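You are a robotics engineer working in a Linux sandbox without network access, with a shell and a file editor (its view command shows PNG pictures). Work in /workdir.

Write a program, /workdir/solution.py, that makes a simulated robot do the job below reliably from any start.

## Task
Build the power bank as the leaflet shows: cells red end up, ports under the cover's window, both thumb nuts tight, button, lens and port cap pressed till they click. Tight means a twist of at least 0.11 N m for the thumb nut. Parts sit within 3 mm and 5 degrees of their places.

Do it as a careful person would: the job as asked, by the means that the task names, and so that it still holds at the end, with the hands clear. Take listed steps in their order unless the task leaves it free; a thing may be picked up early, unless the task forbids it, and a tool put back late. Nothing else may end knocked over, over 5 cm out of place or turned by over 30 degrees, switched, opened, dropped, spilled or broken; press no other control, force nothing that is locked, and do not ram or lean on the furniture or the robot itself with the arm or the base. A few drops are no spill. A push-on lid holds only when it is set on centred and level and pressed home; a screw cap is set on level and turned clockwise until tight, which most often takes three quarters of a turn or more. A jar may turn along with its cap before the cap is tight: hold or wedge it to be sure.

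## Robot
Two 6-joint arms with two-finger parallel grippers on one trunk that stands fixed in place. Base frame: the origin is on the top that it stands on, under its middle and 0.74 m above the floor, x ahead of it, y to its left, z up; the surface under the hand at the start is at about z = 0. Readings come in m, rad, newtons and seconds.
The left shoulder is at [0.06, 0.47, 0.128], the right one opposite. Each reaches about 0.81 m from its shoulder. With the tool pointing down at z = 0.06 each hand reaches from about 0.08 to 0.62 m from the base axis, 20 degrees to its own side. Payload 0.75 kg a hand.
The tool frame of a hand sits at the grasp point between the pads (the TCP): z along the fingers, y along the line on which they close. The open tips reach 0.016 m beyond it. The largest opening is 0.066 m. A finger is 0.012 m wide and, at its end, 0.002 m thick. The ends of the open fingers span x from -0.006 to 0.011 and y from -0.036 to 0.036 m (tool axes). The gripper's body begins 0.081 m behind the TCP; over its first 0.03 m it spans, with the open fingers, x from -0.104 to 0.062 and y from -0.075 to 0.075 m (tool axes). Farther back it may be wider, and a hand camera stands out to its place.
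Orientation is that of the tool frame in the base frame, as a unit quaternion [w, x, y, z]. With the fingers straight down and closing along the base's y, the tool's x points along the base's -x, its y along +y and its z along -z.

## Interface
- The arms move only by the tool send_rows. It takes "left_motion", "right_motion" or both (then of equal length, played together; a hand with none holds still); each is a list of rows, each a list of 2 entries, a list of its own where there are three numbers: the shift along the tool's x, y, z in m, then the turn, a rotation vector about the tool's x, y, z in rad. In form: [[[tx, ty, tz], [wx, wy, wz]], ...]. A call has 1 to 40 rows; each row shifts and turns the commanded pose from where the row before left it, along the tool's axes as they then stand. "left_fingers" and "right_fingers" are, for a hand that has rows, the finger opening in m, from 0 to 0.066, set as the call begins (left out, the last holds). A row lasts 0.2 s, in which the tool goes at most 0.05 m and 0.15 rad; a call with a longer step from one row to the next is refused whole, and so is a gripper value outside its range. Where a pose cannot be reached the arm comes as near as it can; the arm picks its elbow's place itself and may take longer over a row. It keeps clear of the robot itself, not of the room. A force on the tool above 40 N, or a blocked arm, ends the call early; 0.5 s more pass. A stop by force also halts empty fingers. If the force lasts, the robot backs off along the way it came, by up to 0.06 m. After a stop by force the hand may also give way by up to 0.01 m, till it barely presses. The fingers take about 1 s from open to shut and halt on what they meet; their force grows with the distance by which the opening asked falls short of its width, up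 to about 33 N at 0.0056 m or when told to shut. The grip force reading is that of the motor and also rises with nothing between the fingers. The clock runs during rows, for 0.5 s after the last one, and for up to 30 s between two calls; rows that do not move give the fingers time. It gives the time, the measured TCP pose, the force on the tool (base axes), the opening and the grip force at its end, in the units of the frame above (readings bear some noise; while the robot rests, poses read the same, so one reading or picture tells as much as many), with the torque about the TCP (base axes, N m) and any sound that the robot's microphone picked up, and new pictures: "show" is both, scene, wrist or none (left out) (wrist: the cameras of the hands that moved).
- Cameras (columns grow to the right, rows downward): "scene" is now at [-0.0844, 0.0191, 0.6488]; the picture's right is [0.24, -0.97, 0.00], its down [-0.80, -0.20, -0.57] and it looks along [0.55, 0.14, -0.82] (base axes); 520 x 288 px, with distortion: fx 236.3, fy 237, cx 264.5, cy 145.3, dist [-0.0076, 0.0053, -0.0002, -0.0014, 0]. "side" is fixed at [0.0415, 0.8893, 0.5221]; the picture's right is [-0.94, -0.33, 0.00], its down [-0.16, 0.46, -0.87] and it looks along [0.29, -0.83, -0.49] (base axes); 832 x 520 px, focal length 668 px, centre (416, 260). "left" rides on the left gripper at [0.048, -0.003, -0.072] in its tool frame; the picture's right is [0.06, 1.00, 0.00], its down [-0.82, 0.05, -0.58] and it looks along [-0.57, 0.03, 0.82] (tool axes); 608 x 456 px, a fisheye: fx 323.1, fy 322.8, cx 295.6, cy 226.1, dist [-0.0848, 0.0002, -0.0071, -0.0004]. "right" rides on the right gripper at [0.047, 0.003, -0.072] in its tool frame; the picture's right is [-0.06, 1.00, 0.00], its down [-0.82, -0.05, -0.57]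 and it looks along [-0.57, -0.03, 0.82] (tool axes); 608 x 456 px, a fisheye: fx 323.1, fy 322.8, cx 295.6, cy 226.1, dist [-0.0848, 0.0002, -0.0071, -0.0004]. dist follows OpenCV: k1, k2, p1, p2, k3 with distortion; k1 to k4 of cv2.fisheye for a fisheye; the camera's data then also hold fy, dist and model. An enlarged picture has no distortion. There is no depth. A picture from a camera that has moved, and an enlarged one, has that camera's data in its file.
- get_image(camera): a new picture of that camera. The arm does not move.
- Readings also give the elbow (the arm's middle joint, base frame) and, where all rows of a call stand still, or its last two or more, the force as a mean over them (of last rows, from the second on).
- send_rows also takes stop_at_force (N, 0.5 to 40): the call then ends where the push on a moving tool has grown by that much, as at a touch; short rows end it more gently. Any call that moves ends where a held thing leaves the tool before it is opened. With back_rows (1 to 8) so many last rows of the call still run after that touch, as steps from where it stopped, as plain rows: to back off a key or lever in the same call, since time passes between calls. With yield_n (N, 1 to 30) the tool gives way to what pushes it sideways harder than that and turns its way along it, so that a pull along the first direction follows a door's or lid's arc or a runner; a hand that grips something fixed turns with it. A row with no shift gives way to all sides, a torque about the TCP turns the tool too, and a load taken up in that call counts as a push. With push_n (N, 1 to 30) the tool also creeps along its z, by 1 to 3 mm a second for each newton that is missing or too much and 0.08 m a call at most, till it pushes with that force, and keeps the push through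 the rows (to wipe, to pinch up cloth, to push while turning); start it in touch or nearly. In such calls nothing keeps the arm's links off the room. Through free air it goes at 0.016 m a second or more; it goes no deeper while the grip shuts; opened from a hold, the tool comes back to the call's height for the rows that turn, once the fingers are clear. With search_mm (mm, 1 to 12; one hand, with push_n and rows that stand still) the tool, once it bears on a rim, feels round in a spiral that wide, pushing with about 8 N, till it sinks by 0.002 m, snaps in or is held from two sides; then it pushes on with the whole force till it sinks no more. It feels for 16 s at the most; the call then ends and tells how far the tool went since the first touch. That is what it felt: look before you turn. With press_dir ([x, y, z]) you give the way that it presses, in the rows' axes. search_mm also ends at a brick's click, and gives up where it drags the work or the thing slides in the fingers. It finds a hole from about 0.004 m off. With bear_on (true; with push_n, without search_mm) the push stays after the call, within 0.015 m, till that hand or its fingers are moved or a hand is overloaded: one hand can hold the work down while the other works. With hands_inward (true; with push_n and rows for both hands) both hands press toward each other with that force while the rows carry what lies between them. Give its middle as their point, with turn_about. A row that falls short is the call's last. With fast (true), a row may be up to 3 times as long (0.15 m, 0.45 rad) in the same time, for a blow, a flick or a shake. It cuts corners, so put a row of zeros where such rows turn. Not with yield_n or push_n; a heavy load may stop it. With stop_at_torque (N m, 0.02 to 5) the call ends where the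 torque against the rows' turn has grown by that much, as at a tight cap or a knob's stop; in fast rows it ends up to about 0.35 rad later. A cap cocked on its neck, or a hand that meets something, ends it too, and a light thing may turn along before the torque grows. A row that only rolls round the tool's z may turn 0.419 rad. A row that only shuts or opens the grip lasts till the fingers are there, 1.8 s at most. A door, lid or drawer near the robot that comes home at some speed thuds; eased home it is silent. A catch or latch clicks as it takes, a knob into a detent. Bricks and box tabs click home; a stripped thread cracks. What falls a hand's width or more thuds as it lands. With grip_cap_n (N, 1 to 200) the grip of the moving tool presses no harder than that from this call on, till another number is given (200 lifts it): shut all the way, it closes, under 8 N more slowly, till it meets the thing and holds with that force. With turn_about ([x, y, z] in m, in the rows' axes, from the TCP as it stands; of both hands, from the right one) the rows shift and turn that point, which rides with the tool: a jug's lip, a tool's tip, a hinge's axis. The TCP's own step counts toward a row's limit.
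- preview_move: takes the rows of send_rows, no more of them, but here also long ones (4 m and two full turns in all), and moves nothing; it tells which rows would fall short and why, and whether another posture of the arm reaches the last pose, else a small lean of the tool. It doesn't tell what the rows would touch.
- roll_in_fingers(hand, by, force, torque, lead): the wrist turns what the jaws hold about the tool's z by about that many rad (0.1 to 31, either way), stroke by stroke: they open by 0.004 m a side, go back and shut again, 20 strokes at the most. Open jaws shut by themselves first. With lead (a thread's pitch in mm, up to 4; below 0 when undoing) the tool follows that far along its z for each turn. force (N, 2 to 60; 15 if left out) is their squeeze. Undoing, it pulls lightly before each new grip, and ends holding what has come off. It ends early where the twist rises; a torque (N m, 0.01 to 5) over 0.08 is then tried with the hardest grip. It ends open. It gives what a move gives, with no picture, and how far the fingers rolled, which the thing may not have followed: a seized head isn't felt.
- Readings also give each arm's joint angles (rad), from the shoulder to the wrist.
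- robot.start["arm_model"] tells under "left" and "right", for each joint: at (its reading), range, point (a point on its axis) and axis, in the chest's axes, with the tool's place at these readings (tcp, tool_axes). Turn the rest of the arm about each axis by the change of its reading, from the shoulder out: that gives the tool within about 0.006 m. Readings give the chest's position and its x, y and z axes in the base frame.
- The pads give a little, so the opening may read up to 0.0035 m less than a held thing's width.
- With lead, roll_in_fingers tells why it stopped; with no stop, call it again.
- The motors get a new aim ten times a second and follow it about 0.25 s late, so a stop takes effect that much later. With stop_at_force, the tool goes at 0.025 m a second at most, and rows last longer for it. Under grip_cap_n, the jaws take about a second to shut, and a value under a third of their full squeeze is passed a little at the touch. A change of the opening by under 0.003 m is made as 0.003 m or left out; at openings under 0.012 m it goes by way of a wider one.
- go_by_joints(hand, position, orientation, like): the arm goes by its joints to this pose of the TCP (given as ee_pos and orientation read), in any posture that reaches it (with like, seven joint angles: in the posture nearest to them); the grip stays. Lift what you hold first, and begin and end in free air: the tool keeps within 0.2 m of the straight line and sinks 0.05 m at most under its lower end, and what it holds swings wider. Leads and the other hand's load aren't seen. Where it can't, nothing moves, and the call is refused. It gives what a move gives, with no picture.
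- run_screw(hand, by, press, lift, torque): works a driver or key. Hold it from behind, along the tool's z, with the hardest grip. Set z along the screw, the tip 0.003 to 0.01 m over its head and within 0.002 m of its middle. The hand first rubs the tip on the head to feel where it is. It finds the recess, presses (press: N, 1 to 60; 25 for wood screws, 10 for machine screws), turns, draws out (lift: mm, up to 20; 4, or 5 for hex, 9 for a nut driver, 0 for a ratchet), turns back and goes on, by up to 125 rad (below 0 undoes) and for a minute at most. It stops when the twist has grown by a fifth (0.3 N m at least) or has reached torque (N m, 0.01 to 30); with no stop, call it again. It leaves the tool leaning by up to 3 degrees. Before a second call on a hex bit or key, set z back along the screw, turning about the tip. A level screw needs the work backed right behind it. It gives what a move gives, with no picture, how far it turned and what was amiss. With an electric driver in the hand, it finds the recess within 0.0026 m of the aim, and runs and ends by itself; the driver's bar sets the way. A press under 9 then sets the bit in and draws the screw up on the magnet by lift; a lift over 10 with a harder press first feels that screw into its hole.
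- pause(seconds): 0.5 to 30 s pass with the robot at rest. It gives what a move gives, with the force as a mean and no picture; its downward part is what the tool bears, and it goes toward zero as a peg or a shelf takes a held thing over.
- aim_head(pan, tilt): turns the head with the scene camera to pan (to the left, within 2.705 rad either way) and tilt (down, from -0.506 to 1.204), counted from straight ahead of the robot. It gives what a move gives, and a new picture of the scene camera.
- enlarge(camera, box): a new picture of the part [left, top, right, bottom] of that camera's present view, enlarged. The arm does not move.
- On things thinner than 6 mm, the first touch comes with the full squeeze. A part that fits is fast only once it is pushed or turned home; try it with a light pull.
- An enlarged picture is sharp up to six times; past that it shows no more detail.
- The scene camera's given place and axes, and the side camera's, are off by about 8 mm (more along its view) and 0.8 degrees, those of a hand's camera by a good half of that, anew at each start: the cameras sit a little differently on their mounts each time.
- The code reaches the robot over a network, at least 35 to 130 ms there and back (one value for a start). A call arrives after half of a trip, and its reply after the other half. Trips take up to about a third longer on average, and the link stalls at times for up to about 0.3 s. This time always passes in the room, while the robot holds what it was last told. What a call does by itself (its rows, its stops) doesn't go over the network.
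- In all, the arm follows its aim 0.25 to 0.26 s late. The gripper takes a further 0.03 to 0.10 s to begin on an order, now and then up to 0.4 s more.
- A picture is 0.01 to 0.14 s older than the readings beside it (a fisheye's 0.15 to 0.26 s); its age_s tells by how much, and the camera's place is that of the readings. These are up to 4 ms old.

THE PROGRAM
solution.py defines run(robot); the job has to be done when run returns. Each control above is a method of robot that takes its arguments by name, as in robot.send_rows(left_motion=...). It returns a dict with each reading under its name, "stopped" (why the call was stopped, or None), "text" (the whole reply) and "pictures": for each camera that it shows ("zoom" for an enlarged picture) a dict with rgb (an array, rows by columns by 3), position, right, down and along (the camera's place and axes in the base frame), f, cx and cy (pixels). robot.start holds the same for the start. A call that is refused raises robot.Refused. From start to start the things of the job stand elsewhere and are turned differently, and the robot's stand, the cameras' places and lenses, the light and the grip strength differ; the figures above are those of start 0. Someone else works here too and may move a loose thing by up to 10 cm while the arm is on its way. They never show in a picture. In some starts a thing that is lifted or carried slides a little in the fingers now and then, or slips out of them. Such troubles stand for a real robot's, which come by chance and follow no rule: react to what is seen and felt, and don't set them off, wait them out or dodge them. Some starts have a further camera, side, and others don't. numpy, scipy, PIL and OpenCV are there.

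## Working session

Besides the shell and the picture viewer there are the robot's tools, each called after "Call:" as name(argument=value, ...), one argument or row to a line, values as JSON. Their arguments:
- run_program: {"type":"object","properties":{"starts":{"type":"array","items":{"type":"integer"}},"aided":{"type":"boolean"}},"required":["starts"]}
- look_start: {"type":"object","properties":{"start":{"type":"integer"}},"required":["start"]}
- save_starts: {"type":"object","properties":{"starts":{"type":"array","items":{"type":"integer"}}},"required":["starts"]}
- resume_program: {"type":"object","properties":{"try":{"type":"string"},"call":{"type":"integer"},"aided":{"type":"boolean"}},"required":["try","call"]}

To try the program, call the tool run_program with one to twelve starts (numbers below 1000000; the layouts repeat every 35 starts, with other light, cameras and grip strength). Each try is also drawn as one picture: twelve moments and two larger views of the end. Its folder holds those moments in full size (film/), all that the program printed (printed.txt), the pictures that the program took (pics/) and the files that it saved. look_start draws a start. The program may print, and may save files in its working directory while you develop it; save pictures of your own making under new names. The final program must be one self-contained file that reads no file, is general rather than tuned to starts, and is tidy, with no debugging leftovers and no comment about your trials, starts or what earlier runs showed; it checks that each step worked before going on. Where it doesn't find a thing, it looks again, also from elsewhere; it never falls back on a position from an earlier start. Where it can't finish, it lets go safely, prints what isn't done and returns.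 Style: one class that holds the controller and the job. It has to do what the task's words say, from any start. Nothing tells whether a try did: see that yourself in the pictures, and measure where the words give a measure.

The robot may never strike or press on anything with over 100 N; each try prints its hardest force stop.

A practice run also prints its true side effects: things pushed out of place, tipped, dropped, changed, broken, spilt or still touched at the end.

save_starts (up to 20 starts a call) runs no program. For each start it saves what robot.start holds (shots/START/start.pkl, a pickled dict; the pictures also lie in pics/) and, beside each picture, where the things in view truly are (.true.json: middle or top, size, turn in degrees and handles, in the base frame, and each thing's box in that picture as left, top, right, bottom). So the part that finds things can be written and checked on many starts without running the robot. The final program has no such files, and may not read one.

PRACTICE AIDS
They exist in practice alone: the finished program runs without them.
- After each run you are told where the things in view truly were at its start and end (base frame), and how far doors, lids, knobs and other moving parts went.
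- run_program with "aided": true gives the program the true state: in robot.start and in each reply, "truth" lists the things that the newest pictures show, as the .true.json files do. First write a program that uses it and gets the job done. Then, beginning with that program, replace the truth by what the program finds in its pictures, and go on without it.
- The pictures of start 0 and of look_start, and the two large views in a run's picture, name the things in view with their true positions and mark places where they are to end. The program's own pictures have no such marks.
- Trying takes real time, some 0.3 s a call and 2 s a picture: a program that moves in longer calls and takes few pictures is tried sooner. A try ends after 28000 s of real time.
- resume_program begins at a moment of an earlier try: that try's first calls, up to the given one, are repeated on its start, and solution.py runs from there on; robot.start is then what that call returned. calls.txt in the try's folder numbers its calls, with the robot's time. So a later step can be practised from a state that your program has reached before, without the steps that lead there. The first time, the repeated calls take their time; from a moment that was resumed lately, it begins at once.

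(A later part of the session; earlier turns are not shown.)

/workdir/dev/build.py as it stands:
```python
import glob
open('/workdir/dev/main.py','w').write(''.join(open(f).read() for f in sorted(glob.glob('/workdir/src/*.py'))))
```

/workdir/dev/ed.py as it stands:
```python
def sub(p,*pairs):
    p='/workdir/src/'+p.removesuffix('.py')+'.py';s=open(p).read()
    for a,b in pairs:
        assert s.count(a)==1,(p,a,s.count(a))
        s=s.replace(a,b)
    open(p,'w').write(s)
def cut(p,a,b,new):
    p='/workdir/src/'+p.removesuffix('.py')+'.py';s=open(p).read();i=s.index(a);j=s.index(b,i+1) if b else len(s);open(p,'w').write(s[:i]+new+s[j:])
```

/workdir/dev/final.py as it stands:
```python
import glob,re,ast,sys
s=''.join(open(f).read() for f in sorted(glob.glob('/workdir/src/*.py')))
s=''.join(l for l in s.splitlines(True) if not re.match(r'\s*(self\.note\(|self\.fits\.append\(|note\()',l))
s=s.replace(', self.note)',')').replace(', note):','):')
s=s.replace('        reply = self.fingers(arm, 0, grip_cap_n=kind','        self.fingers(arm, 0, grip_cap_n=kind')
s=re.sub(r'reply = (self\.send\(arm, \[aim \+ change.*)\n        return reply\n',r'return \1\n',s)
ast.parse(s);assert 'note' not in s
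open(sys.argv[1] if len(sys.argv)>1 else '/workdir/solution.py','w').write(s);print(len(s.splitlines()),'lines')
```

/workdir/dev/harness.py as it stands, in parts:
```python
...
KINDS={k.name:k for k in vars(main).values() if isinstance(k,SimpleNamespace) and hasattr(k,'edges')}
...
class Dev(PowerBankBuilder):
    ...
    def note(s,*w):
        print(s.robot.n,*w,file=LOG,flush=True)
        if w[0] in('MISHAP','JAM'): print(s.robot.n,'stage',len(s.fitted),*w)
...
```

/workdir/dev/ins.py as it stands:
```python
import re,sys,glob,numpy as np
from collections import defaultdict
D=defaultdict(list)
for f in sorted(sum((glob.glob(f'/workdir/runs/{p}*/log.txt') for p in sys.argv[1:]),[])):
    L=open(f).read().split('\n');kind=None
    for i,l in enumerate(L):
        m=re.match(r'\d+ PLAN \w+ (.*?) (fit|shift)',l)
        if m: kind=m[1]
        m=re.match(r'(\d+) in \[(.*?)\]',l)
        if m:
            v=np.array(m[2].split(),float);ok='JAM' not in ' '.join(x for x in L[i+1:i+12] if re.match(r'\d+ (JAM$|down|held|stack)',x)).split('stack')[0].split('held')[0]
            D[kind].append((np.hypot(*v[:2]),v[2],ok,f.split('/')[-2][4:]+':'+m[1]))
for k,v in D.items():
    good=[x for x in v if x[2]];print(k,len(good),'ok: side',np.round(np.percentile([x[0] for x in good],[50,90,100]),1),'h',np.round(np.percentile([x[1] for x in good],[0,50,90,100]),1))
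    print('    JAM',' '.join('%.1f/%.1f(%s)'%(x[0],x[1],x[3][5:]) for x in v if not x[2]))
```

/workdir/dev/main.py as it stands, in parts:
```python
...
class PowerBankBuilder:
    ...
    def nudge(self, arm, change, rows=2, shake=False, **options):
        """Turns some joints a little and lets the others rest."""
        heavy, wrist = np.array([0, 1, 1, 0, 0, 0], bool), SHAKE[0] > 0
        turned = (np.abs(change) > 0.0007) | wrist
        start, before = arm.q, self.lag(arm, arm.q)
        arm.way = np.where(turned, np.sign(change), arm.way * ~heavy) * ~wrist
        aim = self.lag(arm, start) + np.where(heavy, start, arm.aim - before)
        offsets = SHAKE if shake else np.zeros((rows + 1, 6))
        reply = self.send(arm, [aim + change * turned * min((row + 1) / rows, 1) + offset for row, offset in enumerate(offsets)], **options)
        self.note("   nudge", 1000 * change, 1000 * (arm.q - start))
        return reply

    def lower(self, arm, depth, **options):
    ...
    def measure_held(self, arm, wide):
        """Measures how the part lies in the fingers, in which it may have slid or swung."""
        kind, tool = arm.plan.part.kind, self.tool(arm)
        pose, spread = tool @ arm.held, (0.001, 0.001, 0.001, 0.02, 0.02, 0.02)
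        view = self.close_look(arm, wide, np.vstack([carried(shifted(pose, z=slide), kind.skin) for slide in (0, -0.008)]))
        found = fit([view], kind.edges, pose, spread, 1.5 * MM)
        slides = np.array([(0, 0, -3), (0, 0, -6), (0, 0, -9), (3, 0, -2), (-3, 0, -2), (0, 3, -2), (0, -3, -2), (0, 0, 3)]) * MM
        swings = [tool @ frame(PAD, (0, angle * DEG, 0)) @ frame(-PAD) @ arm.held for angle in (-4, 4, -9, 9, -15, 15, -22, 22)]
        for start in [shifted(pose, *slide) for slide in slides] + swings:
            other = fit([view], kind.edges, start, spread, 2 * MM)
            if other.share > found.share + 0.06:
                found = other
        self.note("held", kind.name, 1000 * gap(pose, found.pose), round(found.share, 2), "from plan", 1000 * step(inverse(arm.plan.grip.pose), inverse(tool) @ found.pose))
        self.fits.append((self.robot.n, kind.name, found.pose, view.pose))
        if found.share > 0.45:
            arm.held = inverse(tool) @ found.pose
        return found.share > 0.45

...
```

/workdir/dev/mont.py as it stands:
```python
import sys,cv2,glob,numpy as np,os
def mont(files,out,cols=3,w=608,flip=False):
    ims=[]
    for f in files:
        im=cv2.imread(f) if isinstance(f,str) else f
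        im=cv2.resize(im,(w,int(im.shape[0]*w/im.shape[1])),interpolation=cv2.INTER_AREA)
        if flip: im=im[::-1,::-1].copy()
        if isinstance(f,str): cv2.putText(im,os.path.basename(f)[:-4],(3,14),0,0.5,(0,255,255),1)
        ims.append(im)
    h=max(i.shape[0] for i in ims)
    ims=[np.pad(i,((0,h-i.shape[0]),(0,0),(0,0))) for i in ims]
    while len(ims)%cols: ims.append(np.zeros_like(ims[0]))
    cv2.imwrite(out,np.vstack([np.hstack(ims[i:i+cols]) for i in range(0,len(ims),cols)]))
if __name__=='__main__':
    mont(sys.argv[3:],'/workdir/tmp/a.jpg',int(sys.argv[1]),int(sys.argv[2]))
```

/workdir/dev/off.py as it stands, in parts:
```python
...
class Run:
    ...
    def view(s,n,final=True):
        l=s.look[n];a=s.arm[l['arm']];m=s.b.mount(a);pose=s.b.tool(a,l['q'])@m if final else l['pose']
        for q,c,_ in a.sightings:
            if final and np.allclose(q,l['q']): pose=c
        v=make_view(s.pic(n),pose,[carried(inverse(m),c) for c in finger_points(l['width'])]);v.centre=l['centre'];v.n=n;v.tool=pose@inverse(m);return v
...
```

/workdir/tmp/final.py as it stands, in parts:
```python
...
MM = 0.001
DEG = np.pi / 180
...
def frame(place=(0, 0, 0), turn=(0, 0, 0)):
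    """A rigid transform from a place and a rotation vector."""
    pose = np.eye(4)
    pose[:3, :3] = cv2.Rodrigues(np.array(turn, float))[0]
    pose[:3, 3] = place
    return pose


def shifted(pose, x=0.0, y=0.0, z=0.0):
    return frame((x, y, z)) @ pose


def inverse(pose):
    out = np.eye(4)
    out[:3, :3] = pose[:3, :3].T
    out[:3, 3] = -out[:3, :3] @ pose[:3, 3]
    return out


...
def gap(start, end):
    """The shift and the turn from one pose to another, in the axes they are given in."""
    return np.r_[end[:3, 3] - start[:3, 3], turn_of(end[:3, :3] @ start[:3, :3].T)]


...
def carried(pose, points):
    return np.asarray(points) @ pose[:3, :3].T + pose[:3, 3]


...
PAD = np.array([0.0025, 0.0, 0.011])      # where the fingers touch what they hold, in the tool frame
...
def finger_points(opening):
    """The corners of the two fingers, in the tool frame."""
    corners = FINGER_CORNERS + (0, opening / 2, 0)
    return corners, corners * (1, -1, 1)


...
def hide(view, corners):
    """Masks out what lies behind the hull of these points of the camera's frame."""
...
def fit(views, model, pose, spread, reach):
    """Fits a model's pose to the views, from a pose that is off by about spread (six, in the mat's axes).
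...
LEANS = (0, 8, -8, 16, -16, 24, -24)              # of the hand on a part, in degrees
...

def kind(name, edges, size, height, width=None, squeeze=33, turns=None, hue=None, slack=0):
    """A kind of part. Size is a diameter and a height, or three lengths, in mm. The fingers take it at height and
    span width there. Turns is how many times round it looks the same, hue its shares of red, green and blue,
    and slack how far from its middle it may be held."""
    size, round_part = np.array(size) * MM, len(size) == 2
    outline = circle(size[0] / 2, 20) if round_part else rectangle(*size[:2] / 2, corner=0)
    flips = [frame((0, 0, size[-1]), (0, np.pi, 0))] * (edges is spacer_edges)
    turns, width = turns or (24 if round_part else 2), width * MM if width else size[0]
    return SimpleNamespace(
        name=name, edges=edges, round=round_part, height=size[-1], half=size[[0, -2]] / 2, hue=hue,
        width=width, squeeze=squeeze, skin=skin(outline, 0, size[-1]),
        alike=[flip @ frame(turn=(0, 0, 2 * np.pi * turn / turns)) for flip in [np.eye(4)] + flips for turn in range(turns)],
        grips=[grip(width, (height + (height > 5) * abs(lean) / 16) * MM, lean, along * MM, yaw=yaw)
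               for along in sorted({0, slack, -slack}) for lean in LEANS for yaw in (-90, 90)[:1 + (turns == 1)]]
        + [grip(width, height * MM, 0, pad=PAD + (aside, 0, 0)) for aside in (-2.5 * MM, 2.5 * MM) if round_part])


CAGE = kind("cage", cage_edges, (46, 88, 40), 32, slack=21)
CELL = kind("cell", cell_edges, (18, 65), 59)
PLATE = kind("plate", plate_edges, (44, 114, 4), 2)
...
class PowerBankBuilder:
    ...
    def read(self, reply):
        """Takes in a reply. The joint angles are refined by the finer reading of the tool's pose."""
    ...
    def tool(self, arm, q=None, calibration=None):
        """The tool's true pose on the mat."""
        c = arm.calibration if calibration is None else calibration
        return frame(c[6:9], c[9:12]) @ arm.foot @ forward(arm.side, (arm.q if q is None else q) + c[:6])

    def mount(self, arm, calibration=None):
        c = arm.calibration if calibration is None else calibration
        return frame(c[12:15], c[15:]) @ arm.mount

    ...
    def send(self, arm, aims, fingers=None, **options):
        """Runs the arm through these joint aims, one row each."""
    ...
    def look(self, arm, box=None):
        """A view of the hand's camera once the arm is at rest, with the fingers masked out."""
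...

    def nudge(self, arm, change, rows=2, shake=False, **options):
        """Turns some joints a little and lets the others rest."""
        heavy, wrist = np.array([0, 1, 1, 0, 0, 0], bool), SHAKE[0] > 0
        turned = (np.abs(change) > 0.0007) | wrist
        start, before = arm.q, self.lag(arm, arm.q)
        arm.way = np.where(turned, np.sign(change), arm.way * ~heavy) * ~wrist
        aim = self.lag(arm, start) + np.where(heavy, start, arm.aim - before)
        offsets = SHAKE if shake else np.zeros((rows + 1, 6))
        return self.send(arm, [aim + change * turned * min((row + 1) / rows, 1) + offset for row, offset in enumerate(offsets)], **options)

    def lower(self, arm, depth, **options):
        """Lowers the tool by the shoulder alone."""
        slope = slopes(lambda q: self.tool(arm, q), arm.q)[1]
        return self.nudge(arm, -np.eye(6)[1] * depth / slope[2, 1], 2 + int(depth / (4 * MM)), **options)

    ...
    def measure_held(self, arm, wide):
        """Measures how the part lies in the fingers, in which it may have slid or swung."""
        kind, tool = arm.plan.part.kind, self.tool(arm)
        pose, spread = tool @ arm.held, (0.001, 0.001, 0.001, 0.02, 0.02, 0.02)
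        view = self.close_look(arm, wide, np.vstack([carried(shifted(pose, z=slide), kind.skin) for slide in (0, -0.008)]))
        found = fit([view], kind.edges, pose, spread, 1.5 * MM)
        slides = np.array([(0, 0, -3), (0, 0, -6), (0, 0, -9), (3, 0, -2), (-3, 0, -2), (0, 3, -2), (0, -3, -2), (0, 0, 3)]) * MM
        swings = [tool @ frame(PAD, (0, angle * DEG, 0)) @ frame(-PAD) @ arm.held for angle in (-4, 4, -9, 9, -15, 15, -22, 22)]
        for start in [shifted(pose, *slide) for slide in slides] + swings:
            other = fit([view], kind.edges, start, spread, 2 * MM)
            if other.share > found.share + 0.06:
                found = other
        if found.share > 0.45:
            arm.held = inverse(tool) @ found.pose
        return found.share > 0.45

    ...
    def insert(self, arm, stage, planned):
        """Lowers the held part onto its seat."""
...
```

```bash
cd /workdir && python3 dev/ins.py 039 037 041; for r in 039_start44 039_start48 039_start53 039_start55; do echo $r; grep -B22 -E "^[0-9]+ JAM" runs/$r/log.txt | grep -E "PLAN|held|stack|line| in |stir|JAM" | cut -c1-170 | head -24; done
```

```text
cage 14 ok: side [0.7 1.2 1.8] h [-5.2 -4.5 -4.3 -1.4]
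    JAM 
cell 110 ok: side [1.1 1.7 2.3] h [-9.4 -7.4 -6.2  0.6]
    JAM 1.5/2.9(39:265) 3.1/0.8(44:326) 2.1/-0.4(46:329) 1.5/-3.2(48:310) 2.2/-7.3(48:326) 1.2/-7.7(48:342) 2.4/-6.8(48:356) 3.2/-8.3(48:369) 0.8/-7.7(48:385) 1.5/0.1(52:336) 3.2/1.2(53:248)
plate 12 ok: side [0.5 0.7 0.9] h [-7.8 -6.5 -5.8 -4.6]
    JAM 
spacer 23 ok: side [0.4 0.9 1.4] h [-8.3 -6.5 -5.4  0.7]
    JAM 0.8/-1.6(37:519) 2.0/0.7(53:571)
board 11 ok: side [0.6 0.7 0.9] h [-7.5 -6.6 -5.8 -5.1]
    JAM 
case 11 ok: side [0.6 1.2 1.3] h [-10.   -7.5  -6.3  -6. ]
    JAM 5.0/-5.7(39:606) 4.2/-6.0(39:621) 3.8/-8.3(39:636) 5.4/-8.4(39:651) 4.7/-8.0(39:666) 3.5/-8.7(39:681)
cover 11 ok: side [0.5 1.1 1.1] h [-8.1 -6.5 -5.3 -4.9]
    JAM 
thumb nut 22 ok: side [0.5 0.9 1.5] h [-7.  -6.1 -1.6 -0.2]
    JAM 3.3/-1.0(40:842) 2.3/-1.1(40:862)
button 11 ok: side [0.5 0.7 0.8] h [-5.8 -5.2 -4.9 -4.4]
    JAM 0.6/-2.4(38:976) 1.8/-1.2(40:1019) 0.8/-2.0(40:1035) 3.0/-0.6(40:1045) 0.7/-2.4(40:1057) 1.5/-1.5(40:1069) 1.1/-2.2(40:1079)
lens 11 ok: side [0.4 0.9 1. ] h [-5.9 -5.3 -2.6 -2.3]
    JAM 0.5/-2.5(40:1200)
port cap 10 ok: side [0.7 1.  1.1] h [-3.4 -2.4 -2.1 -1.7]
    JAM 0.7/-1.1(38:1075) 0.3/-1.2(38:1090) 2.6/1.7(38:1106) 1.1/-0.1(38:1120) 1.1/-1.2(38:1132)
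039_start44
316 held cell [ -0.36  -0.38   0.78 -17.79 -11.9   -0.08] 0.97 from plan [ -0.5    1.14  -2.16 -19.14   9.57   0.01]
317 stack [-0.77  0.24  0.28 -0.    0.    2.38] 1.0 35
319 line 0 [-1.31  1.99  0.01] -2.6
320 line 1 [ 0.35 -0.12 -0.  ] 1.8
322 line 0 [-0.53  0.63  0.02] -0.4
323 line 1 [-0.16  1.73  0.01] -0.3
324 line 2 [-0.54 -0.58  0.01] 0.2
325 line 3 [ 0.55 -0.02 -0.01] 0.7
326 in [ 2.03 -2.32  0.79 -7.5  -4.87 -2.38] [-4.7 10.9  6.2]
327 stir [ 2.85 -3.02  0.29 -5.02 -9.82 -1.5 ] [-0.7 -0.2 10.8]
328 stir [  4.32  -2.97  -0.89  -2.07 -12.67  -5.32] [ 1.2 -1.6  9.7]
329 stir [ 3.98 -4.46 -2.6  -6.2  -7.75 -1.35] [ 0.7 -0.3  7.1]
329 JAM
039_start48
291 line 0 [1.18 0.45 0.01] -1.8
292 line 1 [ 0.91 -0.06  0.04] -1.6
301 held cell [  1.08  -5.41  -0.48 -84.31  -8.78   0.01] 1.0 from plan [ -0.35  -4.92  -0.13 -83.75  13.13  -0.46]
302 stack [-0.16 -0.11  0.19  0.   -0.   -4.61] 0.91 23
304 line 0 [ 0.79 -1.03  0.01] 0.8
305 line 1 [-0.03 -1.39  0.  ] 1.1
306 line 2 [ 0.05 -0.3  -0.01] 1.3
308 line 0 [-0.29  1.42  0.01] -0.9
309 line 1 [-0.05 -0.32  0.01] -0.7
310 in [ 1.51  0.33 -3.24  9.16  0.4  -1.75] [-6.1  6.5  7.1]
311 stir [ 1.85 -0.28 -3.62  6.44  1.53  0.23] [ 2.7 -2.8 13.8]
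312 JAM
317 held cell [  1.47  -4.62  -0.28  -6.94 -28.52   0.12] 0.54 from plan [ -0.14  -9.76  -0.03 -97.89 -12.57   0.71]
318 stack [-0.69  0.41  0.18  0.   -0.   -1.43] 0.0 24
320 line 0 [0.75 0.31 0.01] -1.6
322 line 0 [2.42 0.4  0.02] -0.5
323 line 1 [ 0.88 -0.49  0.03] -0.2
324 line 2 [-0.82 -0.48  0.03] -0.0
325 line 3 [0.01 0.5  0.03] 0.1
326 in [-0.57  2.13 -7.33 19.08 19.73  5.6 ] [-5.4  7.8 -1.3]
327 JAM
332 held cell [  0.71  -0.69   0.    -4.93 -10.15  -0.04] 0.59 from plan [   0.37  -10.61    0.06 -105.29  -21.08    1.07]
333 stack [ 0.19 -1.73  0.18  0.   -0.   -8.74] 0.5 11
335 line 0 [ 2.22 -0.92  0.01] -0.4
039_start53
238 held cell [-0.45 -0.24  0.49 -3.86 12.5   0.05] 0.94 from plan [-0.27 -0.36  0.4  -9.61  8.88  0.02]
239 stack [ 0.08 -0.7   0.01 -0.   -0.    1.86] 1.0 25
241 line 0 [-0.26  0.17 -0.01] -0.5
243 line 0 [ 0.43 -0.51  0.  ] -0.8
244 line 1 [-0.62  0.31 -0.  ] -0.2
245 line 2 [ 0.92 -1.52  0.  ] 0.1
246 line 3 [-0.89  1.55  0.  ] 0.5
247 line 4 [ 0.38 -0.24 -0.  ] 0.9
248 in [ 1.26 -2.98  1.22 -3.44 -4.82 -2.45] [-6.7 12.4  8.1]
249 stir [ 2.1  -3.96  0.66 -4.11 -5.15 -0.55] [-3.1  6.   8.1]
250 stir [ 3.27 -3.12 -0.38  0.93 -8.12 -1.17] [-2.8  5.6  7.5]
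251 stir [ 4.79 -3.29 -1.3  -1.17 -9.25 -0.07] [ 2.  -2.2 12.5]
251 JAM
550 PLAN left spacer fit 3.8 alpha 16 [270.08 -58.38   8.  ] [308.31 117.54  85.02] tilts 16 16
557 line 0 [ 0.47  0.93 -0.01] 1.8
558 line 1 [-0.32  0.71  0.02] 2.1
565 held spacer [ 0.28  0.78  0.44 29.44  0.49  0.05] 0.92 from plan [ 0.28  0.34  2.08 29.44  0.4   0.02]
566 stack [ 0.51 -0.88  0.03 -0.   -0.    3.64] 1.0 24
568 line 0 [ 1.64  0.15 -0.01] 2.3
569 line 1 [ 0.59 -0.44  0.01] -0.8
570 line 2 [ 0.62 -0.1   0.01] -0.6
571 in [ 1.57 -1.23  0.65 -0.21  9.97  4.17] [-9.2 11.9  5.4]
572 stir [ 2.47 -3.08  0.85 -6.25  5.9   6.09] [-5.2  6.5  5.5]
573 stir [ 1.19 -4.78 -5.5  -0.52 12.34  0.54] [ 1.6 -5.   3.9]
039_start55
```

```bash
cd /workdir && cat dev/off.py dev/fv.py; du -sh runs; df -h /workdir | tail -1; ls runs/039_start48/pics | wc -l; grep -n "held" runs/039_start48/log.txt | cut -c1-150 | head -20
```

```text
import sys,glob,json,pickle,os,time;sys.path.insert(0,'/workdir/dev')
from main import *
from harness import Un,KINDS
from mont import mont
np.set_printoptions(precision=2,suppress=True,linewidth=200)
class Run:
    def __init__(s,d):
        s.d=d=d if '/' in d else sorted(glob.glob('/workdir/runs/'+d))[-1];s.__dict__.update(Un(open(d+'/dev.pkl','rb')).load());s.b=PowerBankBuilder.__new__(PowerBankBuilder);s.arm={a.name:a for a in s.arms};s.look={l['n']:l for l in s.looks}
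        fs=sorted(glob.glob(d+'/pics/*.png'),key=lambda f:int(os.path.basename(f).split('_')[0]));ns=[c[0] for c in s.calls if c[1] in('get_image','enlarge','aim_head')];s.files=dict(zip(ns[::-1],fs[::-1]))
        s.start=int(d.split('start')[-1].split('_')[0])
    def pic(s,n):
        f=s.files[n];p=json.load(open(f[:-4]+'.json'));p['rgb']=cv2.imread(f)[...,::-1].copy();return p
    def view(s,n,final=True):
        l=s.look[n];a=s.arm[l['arm']];m=s.b.mount(a);pose=s.b.tool(a,l['q'])@m if final else l['pose']
        for q,c,_ in a.sightings:
            if final and np.allclose(q,l['q']): pose=c
        v=make_view(s.pic(n),pose,[carried(inverse(m),c) for c in finger_points(l['width'])]);v.centre=l['centre'];v.n=n;v.tool=pose@inverse(m);return v
    def truth(s):
        th=json.load(open(f'/workdir/shots/{s.start%35}/pics/000_scene.true.json'))['things']
        o=[x for x in th if x['name']=='contact plate'][0]['centre'][1]-.01
        for x in th: x['centre'][1]-=o
        return th
def draw(v,model=None,pose=None,scale=1,im=None,col=(255,0,255),mask=False):
    if im is None: im=cv2.resize(v.rgb[...,::-1],None,fx=scale,fy=scale,interpolation=cv2.INTER_CUBIC)
    if mask:
        for c in cv2.findContours(v.clear,cv2.RETR_LIST,cv2.CHAIN_APPROX_NONE)[0]: cv2.polylines(im,[(c*scale).astype(np.int32)],True,(0,255,255),1)
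    if model is not None:
        e,p,n=edges_in(v,model,np.eye(4) if pose is None else pose)
        for q in p: cv2.circle(im,tuple(np.round(((q+.5)*scale-.5)*8).astype(int)),8,col,-1,cv2.LINE_AA,3)
    return im
def plan_view(v,z,lo,hi,g):
    p=grid(lo,hi,g,z);return (*mosaic([v],p),p)
def ortho(v,c,z,w,h,grain,gain=1):
    im,ok,_=plan_view(v,z,(c[0]-w/2,c[1]-h/2),(c[0]+w/2,c[1]+h/2),grain);return np.clip(im[::-1,::-1,::-1]*gain*(.5+.5*ok[::-1,::-1,None]),0,255).astype(np.uint8)

def recal(r,ns=None):
    for a in r.arms:
        ls=[l for l in r.looks if l['arm']==a.name and l['box'] is None];vs=[r.view(l['n']) for l in ls];a.sightings=[]
        for l,v in zip(ls,vs):
            a.q=l['q'];r.b.look=lambda arm:v;r.b.sight_mat(a,np.eye(18)*1e-9)
        r.b.solve_calibration(a);r.b.solve_calibration(a)
        print(a.name,len(a.sightings),np.array([gap(r.b.tool(a,q)@r.b.mount(a),cam) for q,cam,w in a.sightings]).std(0)*1000);a.sightings=[]
from off import *
# fv.py RUN cols width [w] n...  : overlays of recorded fits
r=Run(sys.argv[1]);ims=[];F={f[0]:f for f in r.fits};ns=[int(a) for a in sys.argv[4:]] or sorted(F)
for n in ns:
    v=r.view(n,False);f=F.get(n) or F.get(n+1)
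    im=draw(v,KINDS[f[1]].edges if f[1] in KINDS else STAGES[f[1]].guide if f[1]<20 else rod_edges,f[2],mask=True) if f else draw(v);cv2.putText(im,str(n),(3,32),0,1.1,(0,255,255),2);ims.append(im)
mont(ims,'/workdir/tmp/a.jpg',int(sys.argv[2]),int(sys.argv[3]))
2.8G	runs
/dev/vda        252G  4.4G   77G   6% /
530
18:185 held cage [ 0.25  0.01 -0.15 -2.7   1.19 -7.55] 0.99 from plan [ 0.25 -0.66  0.58 -2.71  1.18 -7.55]
39:211 held cell [ 0.55  0.01  0.83  1.01  0.69 -0.  ] 0.95 from plan [0.47 0.75 1.11 0.52 1.1  0.  ]
61:238 held cell [-1.02  0.43  0.93  0.3  26.07  0.12] 0.95 from plan [-1.02  0.19  0.57  0.18 26.07  0.01]
89:270 held cell [ 0.97  0.67  0.53 -3.48 -7.14 -0.02] 0.99 from plan [ 0.97  1.66  0.52 -3.44 -7.16  0.  ]
115:301 held cell [  1.08  -5.41  -0.48 -84.31  -8.78   0.01] 1.0 from plan [ -0.35  -4.92  -0.13 -83.75  13.13  -0.46]
132:317 held cell [  1.47  -4.62  -0.28  -6.94 -28.52   0.12] 0.54 from plan [ -0.14  -9.76  -0.03 -97.89 -12.57   0.71]
148:332 held cell [  0.71  -0.69   0.    -4.93 -10.15  -0.04] 0.59 from plan [   0.37  -10.61    0.06 -105.29  -21.08    1.07]
166:348 held cell [  0.64  -0.63   3.06 -12.95  -1.6    0.1 ] 0.67 from plan [   0.74  -11.03    3.2  -118.22  -19.3     0.85]
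180:362 held cell [ 0.29  0.01  3.93 -6.55  7.54  0.07] 0.73 from plan [   0.93  -10.6     7.11 -122.61  -10.33    0.27]
191:374 held cell [-0.07  0.03 -0.12 -0.64  0.2   0.  ] 0.76 from plan [   0.87  -10.57    6.99 -123.18   -9.98    0.24]
212:394 held cell [-0.06 -0.24  0.41 -1.6   1.9   0.01] 0.66 from plan [   0.63  -10.45    7.38 -121.23   -8.45    0.16]
229:459 held cell [-1.19  1.06  0.2  15.13 26.99 -0.11] 0.94 from plan [-0.89  0.81  0.74 21.5  22.25 -0.01]
253:489 held cell [  0.86  -0.09   0.03  -8.81 -13.24   0.02] 0.89 from plan [  0.35  -0.71  -0.09 -15.87   1.04   0.  ]
281:521 held cell [  1.07   0.42   0.72 -10.29 -25.02  -0.06] 0.92 from plan [  1.05  -0.73   1.45 -25.01 -10.31  -0.01]
302:547 held cell [-0.57  0.15 -0.25  5.51  3.48 -0.05] 0.98 from plan [ 0.57  0.27 -1.15 -5.51 -3.49  0.  ]
320:578 held cell [  0.15  -0.16   0.85 -17.12  -9.97  -0.01] 0.93 from plan [ -0.07  -0.76   2.42 -17.15   9.92   0.03]
350:608 held case [ 0.17 -0.74  0.34 -9.47  3.38  5.79] 0.97 from plan [ 0.17 -1.    1.59 -9.49  3.39  5.75]
```

```bash
cd /workdir && sed -n '/^319 /,/^326 in/p' runs/039_start44/log.txt | cut -c1-150; echo; sed -n '/^241 /,/^248 in/p' runs/039_start53/log.txt | cut -c1-150; echo;  sed -n '/^322 /,/^329 in/p' runs/039_start46/log.txt | cut -c1-150; echo; sed -n '/^329 /,/^336 in/p' runs/039_start52/log.txt | cut -c1-150; cat dev/mv.py
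```

```text
319    nudge [0. 0. 0. 0. 0. 0.] [-0.3   0.21 -0.34 -4.07  8.16  3.7 ]
319 line 0 [-1.31  1.99  0.01] -2.6
320    nudge [ 0.   -4.45  0.   -2.5  -9.29  0.  ] [ -0.67  -8.21  -0.19  -2.38 -10.32  -0.79]
320 line 1 [ 0.35 -0.12 -0.  ] 1.8
322    nudge [0. 0. 0. 0. 0. 0.] [-0.21  0.09  0.61  2.98  2.19  2.75]
322 line 0 [-0.53  0.63  0.02] -0.4
323    nudge [ 0.   -0.    0.   -1.43 -3.14  0.  ] [-0.38 -0.39 -0.02 -2.05  3.11 -3.33]
323 line 1 [-0.16  1.73  0.01] -0.3
324    nudge [ 0.   -0.    0.    1.72 -6.55  0.  ] [ 0.44 -0.27 -0.66  4.19 -6.87 -0.25]
324 line 2 [-0.54 -0.58  0.01] 0.2
325    nudge [ 0.    0.    0.   -3.17  1.21  0.  ] [ 0.14  0.05 -1.09 -5.51  1.51 -0.73]
325 line 3 [ 0.55 -0.02 -0.01] 0.7
326    nudge [ 0.   28.27  0.    0.    0.    0.  ] [-1.74 14.62 -3.84  1.33 -6.23 -2.01]
326 in [ 2.03 -2.32  0.79 -7.5  -4.87 -2.38] [-4.7 10.9  6.2]

241    nudge [0. 0. 0. 0. 0. 0.] [ 2.26  0.64 -1.08  0.16  3.71  4.62]
241 line 0 [-0.26  0.17 -0.01] -0.5
243    nudge [0. 0. 0. 0. 0. 0.] [ 0.64  0.02  0.12 -1.63 -1.45  2.23]
243 line 0 [ 0.43 -0.51  0.  ] -0.8
244    nudge [ 0.   -0.    0.    0.32  2.45  0.  ] [ 0.38 -0.1  -2.01  1.03  6.8  -1.34]
244 line 1 [-0.62  0.31 -0.  ] -0.2
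245    nudge [ 0.   -0.    0.   -1.35 -2.22  0.  ] [ 0.14  0.16 -1.08 -1.43 -7.71  1.52]
245 line 2 [ 0.92 -1.52  0.  ] 0.1
246    nudge [ 0.    0.    0.   -0.17  6.62  0.  ] [ 0.51 -0.13 -1.01 -1.4  14.39  0.82]
246 line 3 [-0.89  1.55  0.  ] 0.5
247    nudge [ 0.    0.    0.    0.33 -6.7   0.  ] [-0.16 -0.4  -0.86 -0.08 -7.29 -1.25]
247 line 4 [ 0.38 -0.24 -0.  ] 0.9
248    nudge [ 0.   27.92  0.    0.    0.    0.  ] [ 1.73 13.3  -4.89 -0.24 -4.52 -0.22]
248 in [ 1.26 -2.98  1.22 -3.44 -4.82 -2.45] [-6.7 12.4  8.1]

322 stack [ 0.17  0.51  0.13 -0.   -0.    3.05] 1.0 40
324    nudge [0. 0. 0. 0. 0. 0.] [-0.48 -0.28 -0.53  6.48  6.08 -5.28]
324 line 0 [-1.81  1.89  0.02] 0.5
325    nudge [ 0.    0.    0.   -4.86 -9.97  0.  ] [ -0.48  -0.19   0.22  -4.59 -11.44  -5.24]
325 line 1 [ 0.26 -0.08 -0.03] 1.4
327    nudge [0. 0. 0. 0. 0. 0.] [ 0.1  -0.18  0.09  2.2  -2.25 -2.16]
327 line 0 [-1.17  0.13 -0.  ] 1.4
328    nudge [ 0.    0.    0.   -5.23 -2.54  0.  ] [-0.5   0.34 -0.89 -5.6  -0.24 -0.08]
328 line 1 [ 0.19  0.45 -0.01] 1.8
329    nudge [ 0.   34.67  0.    0.    0.    0.  ] [ 0.16 20.36 -0.77 -4.99 -7.89  7.5 ]
329 in [ 1.65 -1.33 -0.39 -1.35 -5.75  0.39] [-4.9  7.2  7.9]

329 stack [ 0.11  0.13  0.04 -0.   -0.    2.36] 1.0 40
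331    nudge [0. 0. 0. 0. 0. 0.] [-1.63  1.79 -0.42  5.09  9.    1.92]
331 line 0 [-2.63  1.28  0.02] -2.9
332    nudge [ 0.   -4.8   0.   -8.73 -9.4   0.  ] [ -3.44 -12.46   0.15 -10.67 -15.02  -3.22]
332 line 1 [ 2.07 -0.17 -0.01] 3.5
333    nudge [0.   7.1  0.   8.34 4.5  0.  ] [ 0.81  9.9  -0.56  8.61  8.18 -0.06]
333 line 2 [-0.59  0.5   0.01] -1.2
335    nudge [0. 0. 0. 0. 0. 0.] [-2.22 -1.01  2.58  6.74 -1.51 -0.29]
335 line 0 [0.17 0.38 0.03] -1.6
336    nudge [ 0.   25.62  0.    0.    0.    0.  ] [ 1.35 10.52 -1.94 -7.13 -1.04 -1.5 ]
336 in [ 1.47  0.01  0.12  0.54 -4.67 -0.58] [-5.2  6.4  7.4]
import sys; sys.path.insert(0,'/workdir/dev')
from harness import *
d=Un(open(f'/workdir/runs/{sys.argv[1]}/dev.pkl','rb')).load()
a,b=int(sys.argv[2]),int(sys.argv[3])
for m in d['moves']:
    if a<=m['n']<=b: print(m['n'],m['arm'][0],len(m['aims']),'q',np.round(m['q'],3),'q-aim',np.round(1000*(m['q']-m['aims'][-1]),1),'way',m['way'].astype(int),'F',m['force'], (m['stopped'] or '')[:30])
if len(sys.argv)>4:
  for n,name,k,r in d['calls']:
    if a<=n<=b and 'text' in r: print(n,name,' | '.join(l for l in r['text'].split('\n') if not l.startswith(('left_','right_','chest','head pan'))))
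```

```bash
cd /workdir && cat > tmp/e1.py <<'E'
import sys;sys.path.insert(0,'/workdir/dev')
from ed import *
sub('b_kit',('hue=None, slack=0):','hue=None, slack=0, leans=LEANS):'),
('for along in sorted({0, slack, -slack}) for lean in LEANS for','for along in sorted({0, slack, -slack}) for lean in leans for'),
('(18, 65), 59)','(18, 65), 59, leans=(0, 8, 16, 24))      # the camera has to see its side'))
sub('f_hand',('''        reply = self.send(arm, [aim + change * turned * min((row + 1) / rows, 1) + offset for row, offset in enumerate(offsets)], **options)
        self.note("   nudge", 1000 * change, 1000 * (arm.q - start))
        return reply
''','''        self.send(arm, [aim + change * turned * min((row + 1) / rows, 1) + offset for row, offset in enumerate(offsets)])
        self.note("   nudge", 1000 * change, 1000 * (arm.q - start))
        crept = (arm.q - start) * (heavy & ~turned & shake)
        arm.aim = arm.aim + 1.5 * crept * (np.abs(crept) > 0.002)
'''),('''    def nudge(self, arm, change, rows=2, shake=False, **options):
        """Turns some joints a little and lets the others rest."""''','''    def nudge(self, arm, change, rows=2, shake=False):
        """Turns some joints a little and lets the others rest. One that creeps in free air shows that the aim is off."""'''),
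('def lower(self, arm, depth, **options):','def lower(self, arm, depth):'),
('return self.nudge(arm, -np.eye(6)[1] * depth / slope[2, 1], 2 + int(depth / (4 * MM)), **options)','self.nudge(arm, -np.eye(6)[1] * depth / slope[2, 1], 2 + int(depth / (4 * MM)))'))
cut('f_hand','        found = fit([view], kind.edges, pose, spread, 1.5 * MM)','        self.note("held"','''        found = fit([wide, view], kind.edges, pose, spread, 1.5 * MM)
        swings = [tool @ frame(PAD, (0, way * angle * DEG, 0)) @ frame(-PAD) @ arm.held for angle in SWINGS for way in (1, -1)]
        for start in [shifted(pose, *slide) for slide in SLIDES] + swings:
            other = fit([wide, view], kind.edges, start, spread, 2 * MM)
            if other.lead > found.lead + 0.12 * found.count:
                found = other
        found = fit([view], kind.edges, found.pose, spread, 0.5 * MM)
''')
sub('c_ctl',('SHAKE = ','''SLIDES = np.array([(0, 0, -3), (0, 0, -6), (0, 0, -9), (3, 0, -2), (-3, 0, -2), (0, 3, -2), (0, -3, -2), (0, 0, 3)]) * MM
SWINGS = (4, 9, 15, 21, 27, 33, 39, 45)           # degrees; how a part may have slid or swung in the fingers
SHAKE = '''))
s=open('dev/final.py').read();i=s.index("s=re.sub(r'reply = (self");j=s.index('\n',i);open('dev/final.py','w').write(s[:i]+s[j+1:])
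E
python3 tmp/e1.py && python3 dev/build.py && cat > dev/t44.py <<'E'
from off import *
import re
# replay of measure_held on recorded pictures
for name in sys.argv[1:]:
    r=Run(name);b=r.b;L={int(m[1]):np.array(m[2].split(),float) for m in re.finditer(r'(?m)^(\d+) held .*?\[(.*?)\] ([0-9.]+)',open(r.d+'/log.txt').read())};SH={int(m[1]):m[3] for m in re.finditer(r'(?m)^(\d+) held .*?\[(.*?)\] ([0-9.]+)',open(r.d+'/log.txt').read())}
    out=[]
    for n,k,pose,cam in r.fits:
        if n not in L or k not in KINDS: continue
        g=L[n]/1000;p0=frame(turn=-g[3:])@pose;p0[:3,3]=pose[:3,3]-g[:3]
        v,w=r.view(n,False),r.view(n-1,False);v.any_step=w.any_step=.5;l=r.look[n];a=r.arm[l['arm']];a.q=l['q'];a.held=inverse(b.tool(a))@p0
        for x in (v,w):
            for c in finger_points(l['width']+.0015): hide(x,carried(inverse(b.mount(a)),c))
        a.plan=SimpleNamespace(part=SimpleNamespace(kind=KINDS[k]),grip=KINDS[k].grips[0]);b.close_look=lambda *x:v;b.fits=[];b.robot=SimpleNamespace(n=n);N=[];b.note=lambda *w:N.append(w)
        b.measure_held(a,w);d=1000*gap(pose,b.fits[0][2]);out.append(np.linalg.norm(d[:3]))
        if out[-1]>.35 or N[0][3]<.7: print(name,n,k,'old',L[n],SH[n],'new',N[0][2],N[0][3])
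    print(name,len(out),'diff',np.percentile(out,[50,90,100]))
E
cd dev && time python3 t44.py 039_start48 039_start44 039_start47 039_start54
```

```text
039_start48 211 cell old [ 0.55  0.01  0.83  1.01  0.69 -0.  ] 0.95 new [ 0.56  0.09  1.32 -2.1   3.94  0.01] 0.96
039_start48 238 cell old [-1.02  0.43  0.93  0.3  26.07  0.12] 0.95 new [-1.03  0.57  1.65 -5.03 26.5   0.21] 0.95
039_start48 301 cell old [  1.08  -5.41  -0.48 -84.31  -8.78   0.01] 1.0 new [ 0.03  0.41  0.11  4.54  7.1  -0.02] 0.94
039_start48 317 cell old [  1.47  -4.62  -0.28  -6.94 -28.52   0.12] 0.54 new [ -4.16  19.53  10.52 345.46  71.56   1.  ] 0.63
039_start48 332 cell old [  0.71  -0.69   0.    -4.93 -10.15  -0.04] 0.59 new [  2.03  -0.45   5.68 -18.   -18.67   0.04] 0.7
039_start48 348 cell old [  0.64  -0.63   3.06 -12.95  -1.6    0.1 ] 0.67 new [  1.88   0.67   1.01  12.56 -23.89  -2.89] 0.63
039_start48 362 cell old [ 0.29  0.01  3.93 -6.55  7.54  0.07] 0.73 new [ -6.73  15.79   9.13 235.22 117.61   1.13] 0.84
039_start48 374 cell old [-0.07  0.03 -0.12 -0.64  0.2   0.  ] 0.76 new [-0.28  0.07  0.44 -0.58  1.91  0.01] 0.73
039_start48 394 cell old [-0.06 -0.24  0.41 -1.6   1.9   0.01] 0.66 new [-25.51  -0.39  11.44  -9.08 396.68  -5.3 ] 0.96
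039_start48 17 diff [ 0.49 21.64 27.73]
039_start44 201 cell old [ 0.53  0.23  0.6  -1.03 -3.96  0.  ] 0.98 new [ 0.58  0.35  1.23 -2.69 -0.7  -0.01] 0.99
039_start44 391 cell old [-0.29  0.08 -0.34 -5.09 -4.33 -0.01] 0.95 new [ -0.54   0.24   0.44  -9.23 -12.3   -0.02] 0.93
039_start44 480 spacer old [ 0.61 -0.63 -0.49 13.76 20.18  5.35] 0.88 new [ 0.26 -0.32 -0.57 -7.13 17.51  0.56] 1.0
039_start44 665 thumb nut old [ -0.72  -0.68   0.5  -26.88  18.95  -0.52] 0.85 new [ -0.25  -0.72   0.53 -27.21 -17.28   0.08] 0.92
039_start44 686 thumb nut old [ -0.01   0.53   0.61   9.14 -12.62  -0.11] 0.86 new [-0.1   0.22  0.26 -6.36  6.68  0.26] 0.85
039_start44 772 thumb nut old [-0.74  0.23 -0.31 26.77 -5.86  5.71] 0.96 new [  1.23  -0.84   0.88  13.61 -45.53   8.59] 0.94
039_start44 918 button old [ 0.2   0.13  0.19  0.84 -4.52 -0.06] 1.0 new [  0.35  -0.13  -1.6  114.1   26.46  -0.76] 1.0
039_start44 957 lens old [   0.36   -1.05   -0.35 -130.92  -17.95    2.24] 1.0 new [  0.14   0.38   0.34 -15.55   8.06   0.15] 1.0
039_start44 26 diff [0.08 1.22 2.54]
039_start47 201 cell old [0.08 0.45 0.85 2.09 5.75 0.02] 0.98 new [0.07 0.62 1.53 0.44 9.92 0.05] 0.97
039_start47 266 cell old [ 0.69  0.44  0.52 -2.08 -7.8  -0.01] 0.98 new [ 0.66  0.6   1.29 -7.32 -6.56 -0.05] 0.98
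039_start47 586 board old [-0.02 -0.98  0.02  5.94 -1.49 -4.95] 0.94 new [  0.11  -0.54   0.16 -29.3  -17.99  -6.7 ] 0.86
039_start47 742 thumb nut old [ 0.05 -0.33  0.24 11.39 12.31 -0.97] 0.9 new [  0.51   0.16   0.13  47.63 -18.82 -12.86] 0.87
039_start47 862 thumb nut old [-0.98 -1.59  0.67  7.25  6.45 -2.32] 0.94 new [-1.08 -2.1   0.86  1.71 10.22 -2.44] 0.9
039_start47 25 diff [0.12 0.63 0.78]
039_start54 304 cell old [ 0.52 -0.31 -0.14 -3.14 -6.04 -0.  ] 0.97 new [-0.06  0.57 -0.64 11.97  4.05  0.02] 0.92
039_start54 361 cell old [  0.17  -0.34   0.24 -17.7   -9.25  -0.01] 0.95 new [  0.06  -0.23   0.62 -21.49 -14.08   0.01] 0.97
039_start54 428 cell old [ -1.24  -1.01  -0.89 -42.75  11.21   0.31] 0.91 new [-1.06 -1.67  0.53 60.72 42.54  0.48] 0.87
039_start54 592 spacer old [  0.44  -0.26  -0.25  22.54 -18.07  -0.01] 0.93 new [ 0.27  0.21  0.29 31.24 -4.37 -0.06] 0.97
039_start54 708 thumb nut old [-0.02  0.13  0.18 -9.93  9.73  0.06] 0.88 new [ -0.37   0.07   0.55 -15.69  22.13   0.15] 0.95
039_start54 729 thumb nut old [-0.78  0.67  0.43  9.22 36.27 -0.02] 0.89 new [ 0.13  0.26 -0.77 10.35  2.9  -0.06] 0.85
039_start54 822 thumb nut old [-0.52  0.41  0.26 11.52 44.68 -0.59] 0.87 new [ 0.22  0.28 -0.48  3.44  6.36 -0.03] 0.83
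039_start54 846 thumb nut old [-0.22  0.61  0.63  3.13 11.41  0.05] 0.96 new [-0.14  0.46  0.2   7.41 15.95  0.09] 1.0
039_start54 26 diff [0.1  1.11 1.58]
real	0m45.015s
user	0m44.673s
sys	0m0.271s
```

```bash
cd /workdir && cat > tmp/e1.py <<'E'
import sys;sys.path.insert(0,'/workdir/dev')
from ed import *
cut('f_hand','        found = fit([wide, view], kind.edges, pose, spread, 1.5 * MM)','        self.note("held"','''        start, best = pose, fit([wide, view], kind.edges, pose, spread, 1.5 * MM)
        swings = [tool @ frame(PAD, (0, way * angle * DEG, 0)) @ frame(-PAD) @ arm.held for angle in SWINGS for way in (1, -1)]
        for guess in [shifted(pose, *slide) for slide in SLIDES] + swings:
            other = fit([wide, view], kind.edges, guess, spread, 2 * MM)
            if other.share > best.share + 0.06 and other.lead > best.lead:
                start, best = other.pose, other
        found = fit([view], kind.edges, start, spread, 1.5 * MM)
''')
E
python3 tmp/e1.py && python3 dev/build.py && cd dev && time python3 t44.py 039_start48 039_start44 039_start47 039_start54 039_start46 039_start53 039_start55
```

```text
039_start48 301 cell old [  1.08  -5.41  -0.48 -84.31  -8.78   0.01] 1.0 new [ 0.03  0.39  0.18  4.12  7.02 -0.02] 0.94
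039_start48 317 cell old [  1.47  -4.62  -0.28  -6.94 -28.52   0.12] 0.54 new [ -4.17  19.56  10.56 345.97  71.64   0.99] 0.65
039_start48 332 cell old [  0.71  -0.69   0.    -4.93 -10.15  -0.04] 0.59 new [  1.55  -0.35   6.14 -19.09  -7.29  -0.03] 0.68
039_start48 348 cell old [  0.64  -0.63   3.06 -12.95  -1.6    0.1 ] 0.67 new [  1.99  -0.62   0.53  -6.61 -26.84  -0.13] 0.61
039_start48 362 cell old [ 0.29  0.01  3.93 -6.55  7.54  0.07] 0.73 new [ -6.26  19.95  11.97 299.44 110.79  -2.55] 0.88
039_start48 394 cell old [-0.06 -0.24  0.41 -1.6   1.9   0.01] 0.66 new [-25.49  -0.38  11.44  -8.94 396.27  -5.32] 0.96
039_start48 17 diff [ 0.19 24.32 27.72]
039_start44 201 cell old [ 0.53  0.23  0.6  -1.03 -3.96  0.  ] 0.98 new [ 0.57  0.33  1.14 -2.01 -1.16 -0.01] 1.0
039_start44 391 cell old [-0.29  0.08 -0.34 -5.09 -4.33 -0.01] 0.95 new [ -0.49   0.2    0.32  -8.9  -11.19  -0.03] 0.95
039_start44 480 spacer old [ 0.61 -0.63 -0.49 13.76 20.18  5.35] 0.88 new [ 0.53 -0.21 -0.43 -4.85 10.89  0.27] 1.0
039_start44 665 thumb nut old [ -0.72  -0.68   0.5  -26.88  18.95  -0.52] 0.85 new [ -0.26  -0.58   0.53 -15.9  -16.46   0.05] 0.92
039_start44 686 thumb nut old [ -0.01   0.53   0.61   9.14 -12.62  -0.11] 0.86 new [ 0.09  0.26  0.19 -1.92 -5.95 -0.04] 0.82
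039_start44 772 thumb nut old [-0.74  0.23 -0.31 26.77 -5.86  5.71] 0.96 new [  0.83  -0.76   0.7   13.46 -36.73   7.58] 0.92
039_start44 801 thumb nut old [-0.32  1.    0.62 15.28  5.81  0.09] 0.98 new [  0.04   0.77   0.34   7.47 -13.59  -0.11] 0.88
039_start44 957 lens old [   0.36   -1.05   -0.35 -130.92  -17.95    2.24] 1.0 new [  0.16   0.4    0.34 -11.93   5.09   0.11] 1.0
039_start44 26 diff [0.07 0.62 2.11]
039_start47 266 cell old [ 0.69  0.44  0.52 -2.08 -7.8  -0.01] 0.98 new [ 0.66  0.53  0.96 -4.75 -6.32 -0.03] 0.98
039_start47 25 diff [0.11 0.31 0.45]
039_start54 592 spacer old [  0.44  -0.26  -0.25  22.54 -18.07  -0.01] 0.93 new [ 0.26  0.21  0.32 28.05 -3.51 -0.07] 0.97
039_start54 708 thumb nut old [-0.02  0.13  0.18 -9.93  9.73  0.06] 0.88 new [ -0.29   0.08   0.53 -14.26  16.97   0.13] 1.0
039_start54 729 thumb nut old [-0.78  0.67  0.43  9.22 36.27 -0.02] 0.89 new [ 0.03  0.25 -0.46  1.12  1.38  0.  ] 0.82
039_start54 822 thumb nut old [-0.52  0.41  0.26 11.52 44.68 -0.59] 0.87 new [ 0.18  0.31 -0.14  5.07  0.28 -0.03] 0.83
039_start54 846 thumb nut old [-0.22  0.61  0.63  3.13 11.41  0.05] 0.96 new [-0.06  0.36  0.16  1.73 10.3   0.06] 0.95
039_start54 26 diff [0.09 0.66 1.27]
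039_start46 484 spacer old [ -0.25  -0.9    0.54 -29.28   4.44   0.08] 0.94 new [ -0.12  -1.37   0.82 -41.01   0.09   0.02] 1.0
039_start46 956 lens old [ 0.07  0.2  -0.24 11.96  8.67  0.09] 0.97 new [  0.07   0.52   0.61   7.81 -10.46  -0.09] 0.83
039_start46 1000 port cap old [   1.24   -1.81    3.24 -336.61 -193.98   -4.06] 1.0 new [ 0.21  0.03 -0.3  13.42  1.13 -1.58] 0.89
039_start46 25 diff [0.09 0.45 4.12]
039_start53 256 cell old [ -2.49  -5.49   0.85 -87.09  38.7   -0.74] 0.95 new [ -2.66  -5.9    1.11 -94.76  43.02  -0.49] 0.97
039_start53 346 cell old [ 0.19  0.42 -0.23  4.58  1.18 -0.02] 0.95 new [ 0.19  0.43  0.14  3.29  1.94 -0.01] 0.97
039_start53 516 spacer old [ -0.16  -0.81   0.57  -7.55 -16.23   0.06] 0.84 new [ -0.19  -1.34   0.87 -37.72  -6.87   0.19] 0.97
039_start53 665 cover old [ 0.21 -0.87 -0.11  8.45  2.9  -4.36] 0.97 new [ 0.19 -0.04  0.06  4.65 -2.23 -3.55] 0.88
039_start53 691 thumb nut old [ -0.72   0.15   1.45 -12.1   15.25   0.03] 0.89 new [ -0.34  -0.05   0.31 -21.47  17.95   0.05] 0.92
039_start53 766 thumb nut old [ -0.72   0.08   0.79 -16.03  26.82  -0.01] 0.91 new [ 0.14  0.27 -0.25  4.22  4.28 -0.01] 0.87
039_start53 786 thumb nut old [-0.44  0.43  0.26  8.51 38.91  0.6 ] 0.94 new [ 0.1   0.42  0.3   5.4  -3.66 -0.01] 0.9
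039_start53 874 thumb nut old [-0.59 -0.34 -0.07 -0.42 25.57  6.47] 0.88 new [-0.18 -0.15  0.28  8.36 -3.1  -0.68] 0.92
039_start53 902 thumb nut old [  0.07   0.37   0.65 -11.27  -4.3    0.05] 0.86 new [  0.02   0.94   1.02  16.35 -10.42  -0.13] 1.0
039_start53 991 button old [ -0.26   0.17   0.9    6.69 -53.03  -0.1 ] 1.0 new [-0.05  0.21 -0.01  0.25 -0.38  0.  ] 0.92
039_start53 29 diff [0.15 0.86 1.36]
039_start55 240 cell old [-0.6  -0.6  -0.3  -6.59 13.16  0.02] 0.95 new [ -0.67  -0.49   0.3  -10.22  15.09   0.04] 0.99
039_start55 664 thumb nut old [-0.16  0.42  1.26 10.97 -2.05 -0.02] 0.94 new [ 0.51 -0.08 -0.16 -3.47  2.98  0.02] 0.88
039_start55 749 thumb nut old [-0.98  0.25  0.28 -8.3  41.06  0.16] 0.89 new [-0.51  0.42  0.4   4.66 -1.27 -0.  ] 0.92
039_start55 24 diff [0.1  0.43 1.64]
real	1m24.203s
user	1m23.717s
sys	0m0.387s
```

```bash
cd /workdir && cat > dev/t45.py <<'E'
import re,sys,glob,numpy as np
G=[]
for f in sorted(glob.glob('/workdir/runs/03[79]*/log.txt')):
    L=open(f).read().split('\n');kind=None
    for i,l in enumerate(L):
        m=re.match(r'\d+ PLAN \w+ (.*?) (fit|shift)',l)
        if m: kind=m[1]
        m=re.match(r'(\d+) in \[(.*?)\] \[(.*?)\]',l)
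        if m and kind=='cell':
            v=np.array(m[2].split(),float);F=np.array(m[3].split(),float);G.append((v[2],np.hypot(*v[:2]),*F))
G=np.array(sorted(G));np.set_printoptions(precision=1,suppress=True,linewidth=200)
print(G[-16:]);print(np.percentile(G[:-10],[0,10,50,90,100],axis=0))
E
python3 dev/t45.py
```

```text
[[-6.2  1.5 -1.8  1.1  2.9]
 [-6.1  1.1 -1.6  4.2  1.1]
 [-6.   0.6 -3.   2.6  2.1]
 [-6.   1.1 -3.   5.9  0.2]
 [-5.7  0.9 -2.7  2.6  1.7]
 [-5.7  1.   0.4 -0.8  3.9]
 [-5.7  1.4 -2.7  4.5  1.6]
 [-5.3  0.1 -0.6  1.2  3.1]
 [-4.9  0.5  0.  -0.1  3.9]
 [-3.2  1.5 -6.1  6.5  7.1]
 [-0.4  2.1 -4.9  7.2  7.9]
 [ 0.1  1.5 -5.2  6.4  7.4]
 [ 0.6  2.3 -7.2 12.9  6.2]
 [ 0.8  3.1 -4.7 10.9  6.2]
 [ 1.2  3.2 -6.7 12.4  8.1]
 [ 2.9  1.5 -7.7  9.3 11.7]]
[[-9.4  0.1 -7.6 -1.3 -3.1]
 [-8.4  0.6 -5.8  1.2 -1.5]
 [-7.5  1.1 -3.   4.2  0.9]
 [-6.4  1.7 -0.9  8.   3.5]
 [-5.7  3.2  0.4 11.2  4.6]]
```

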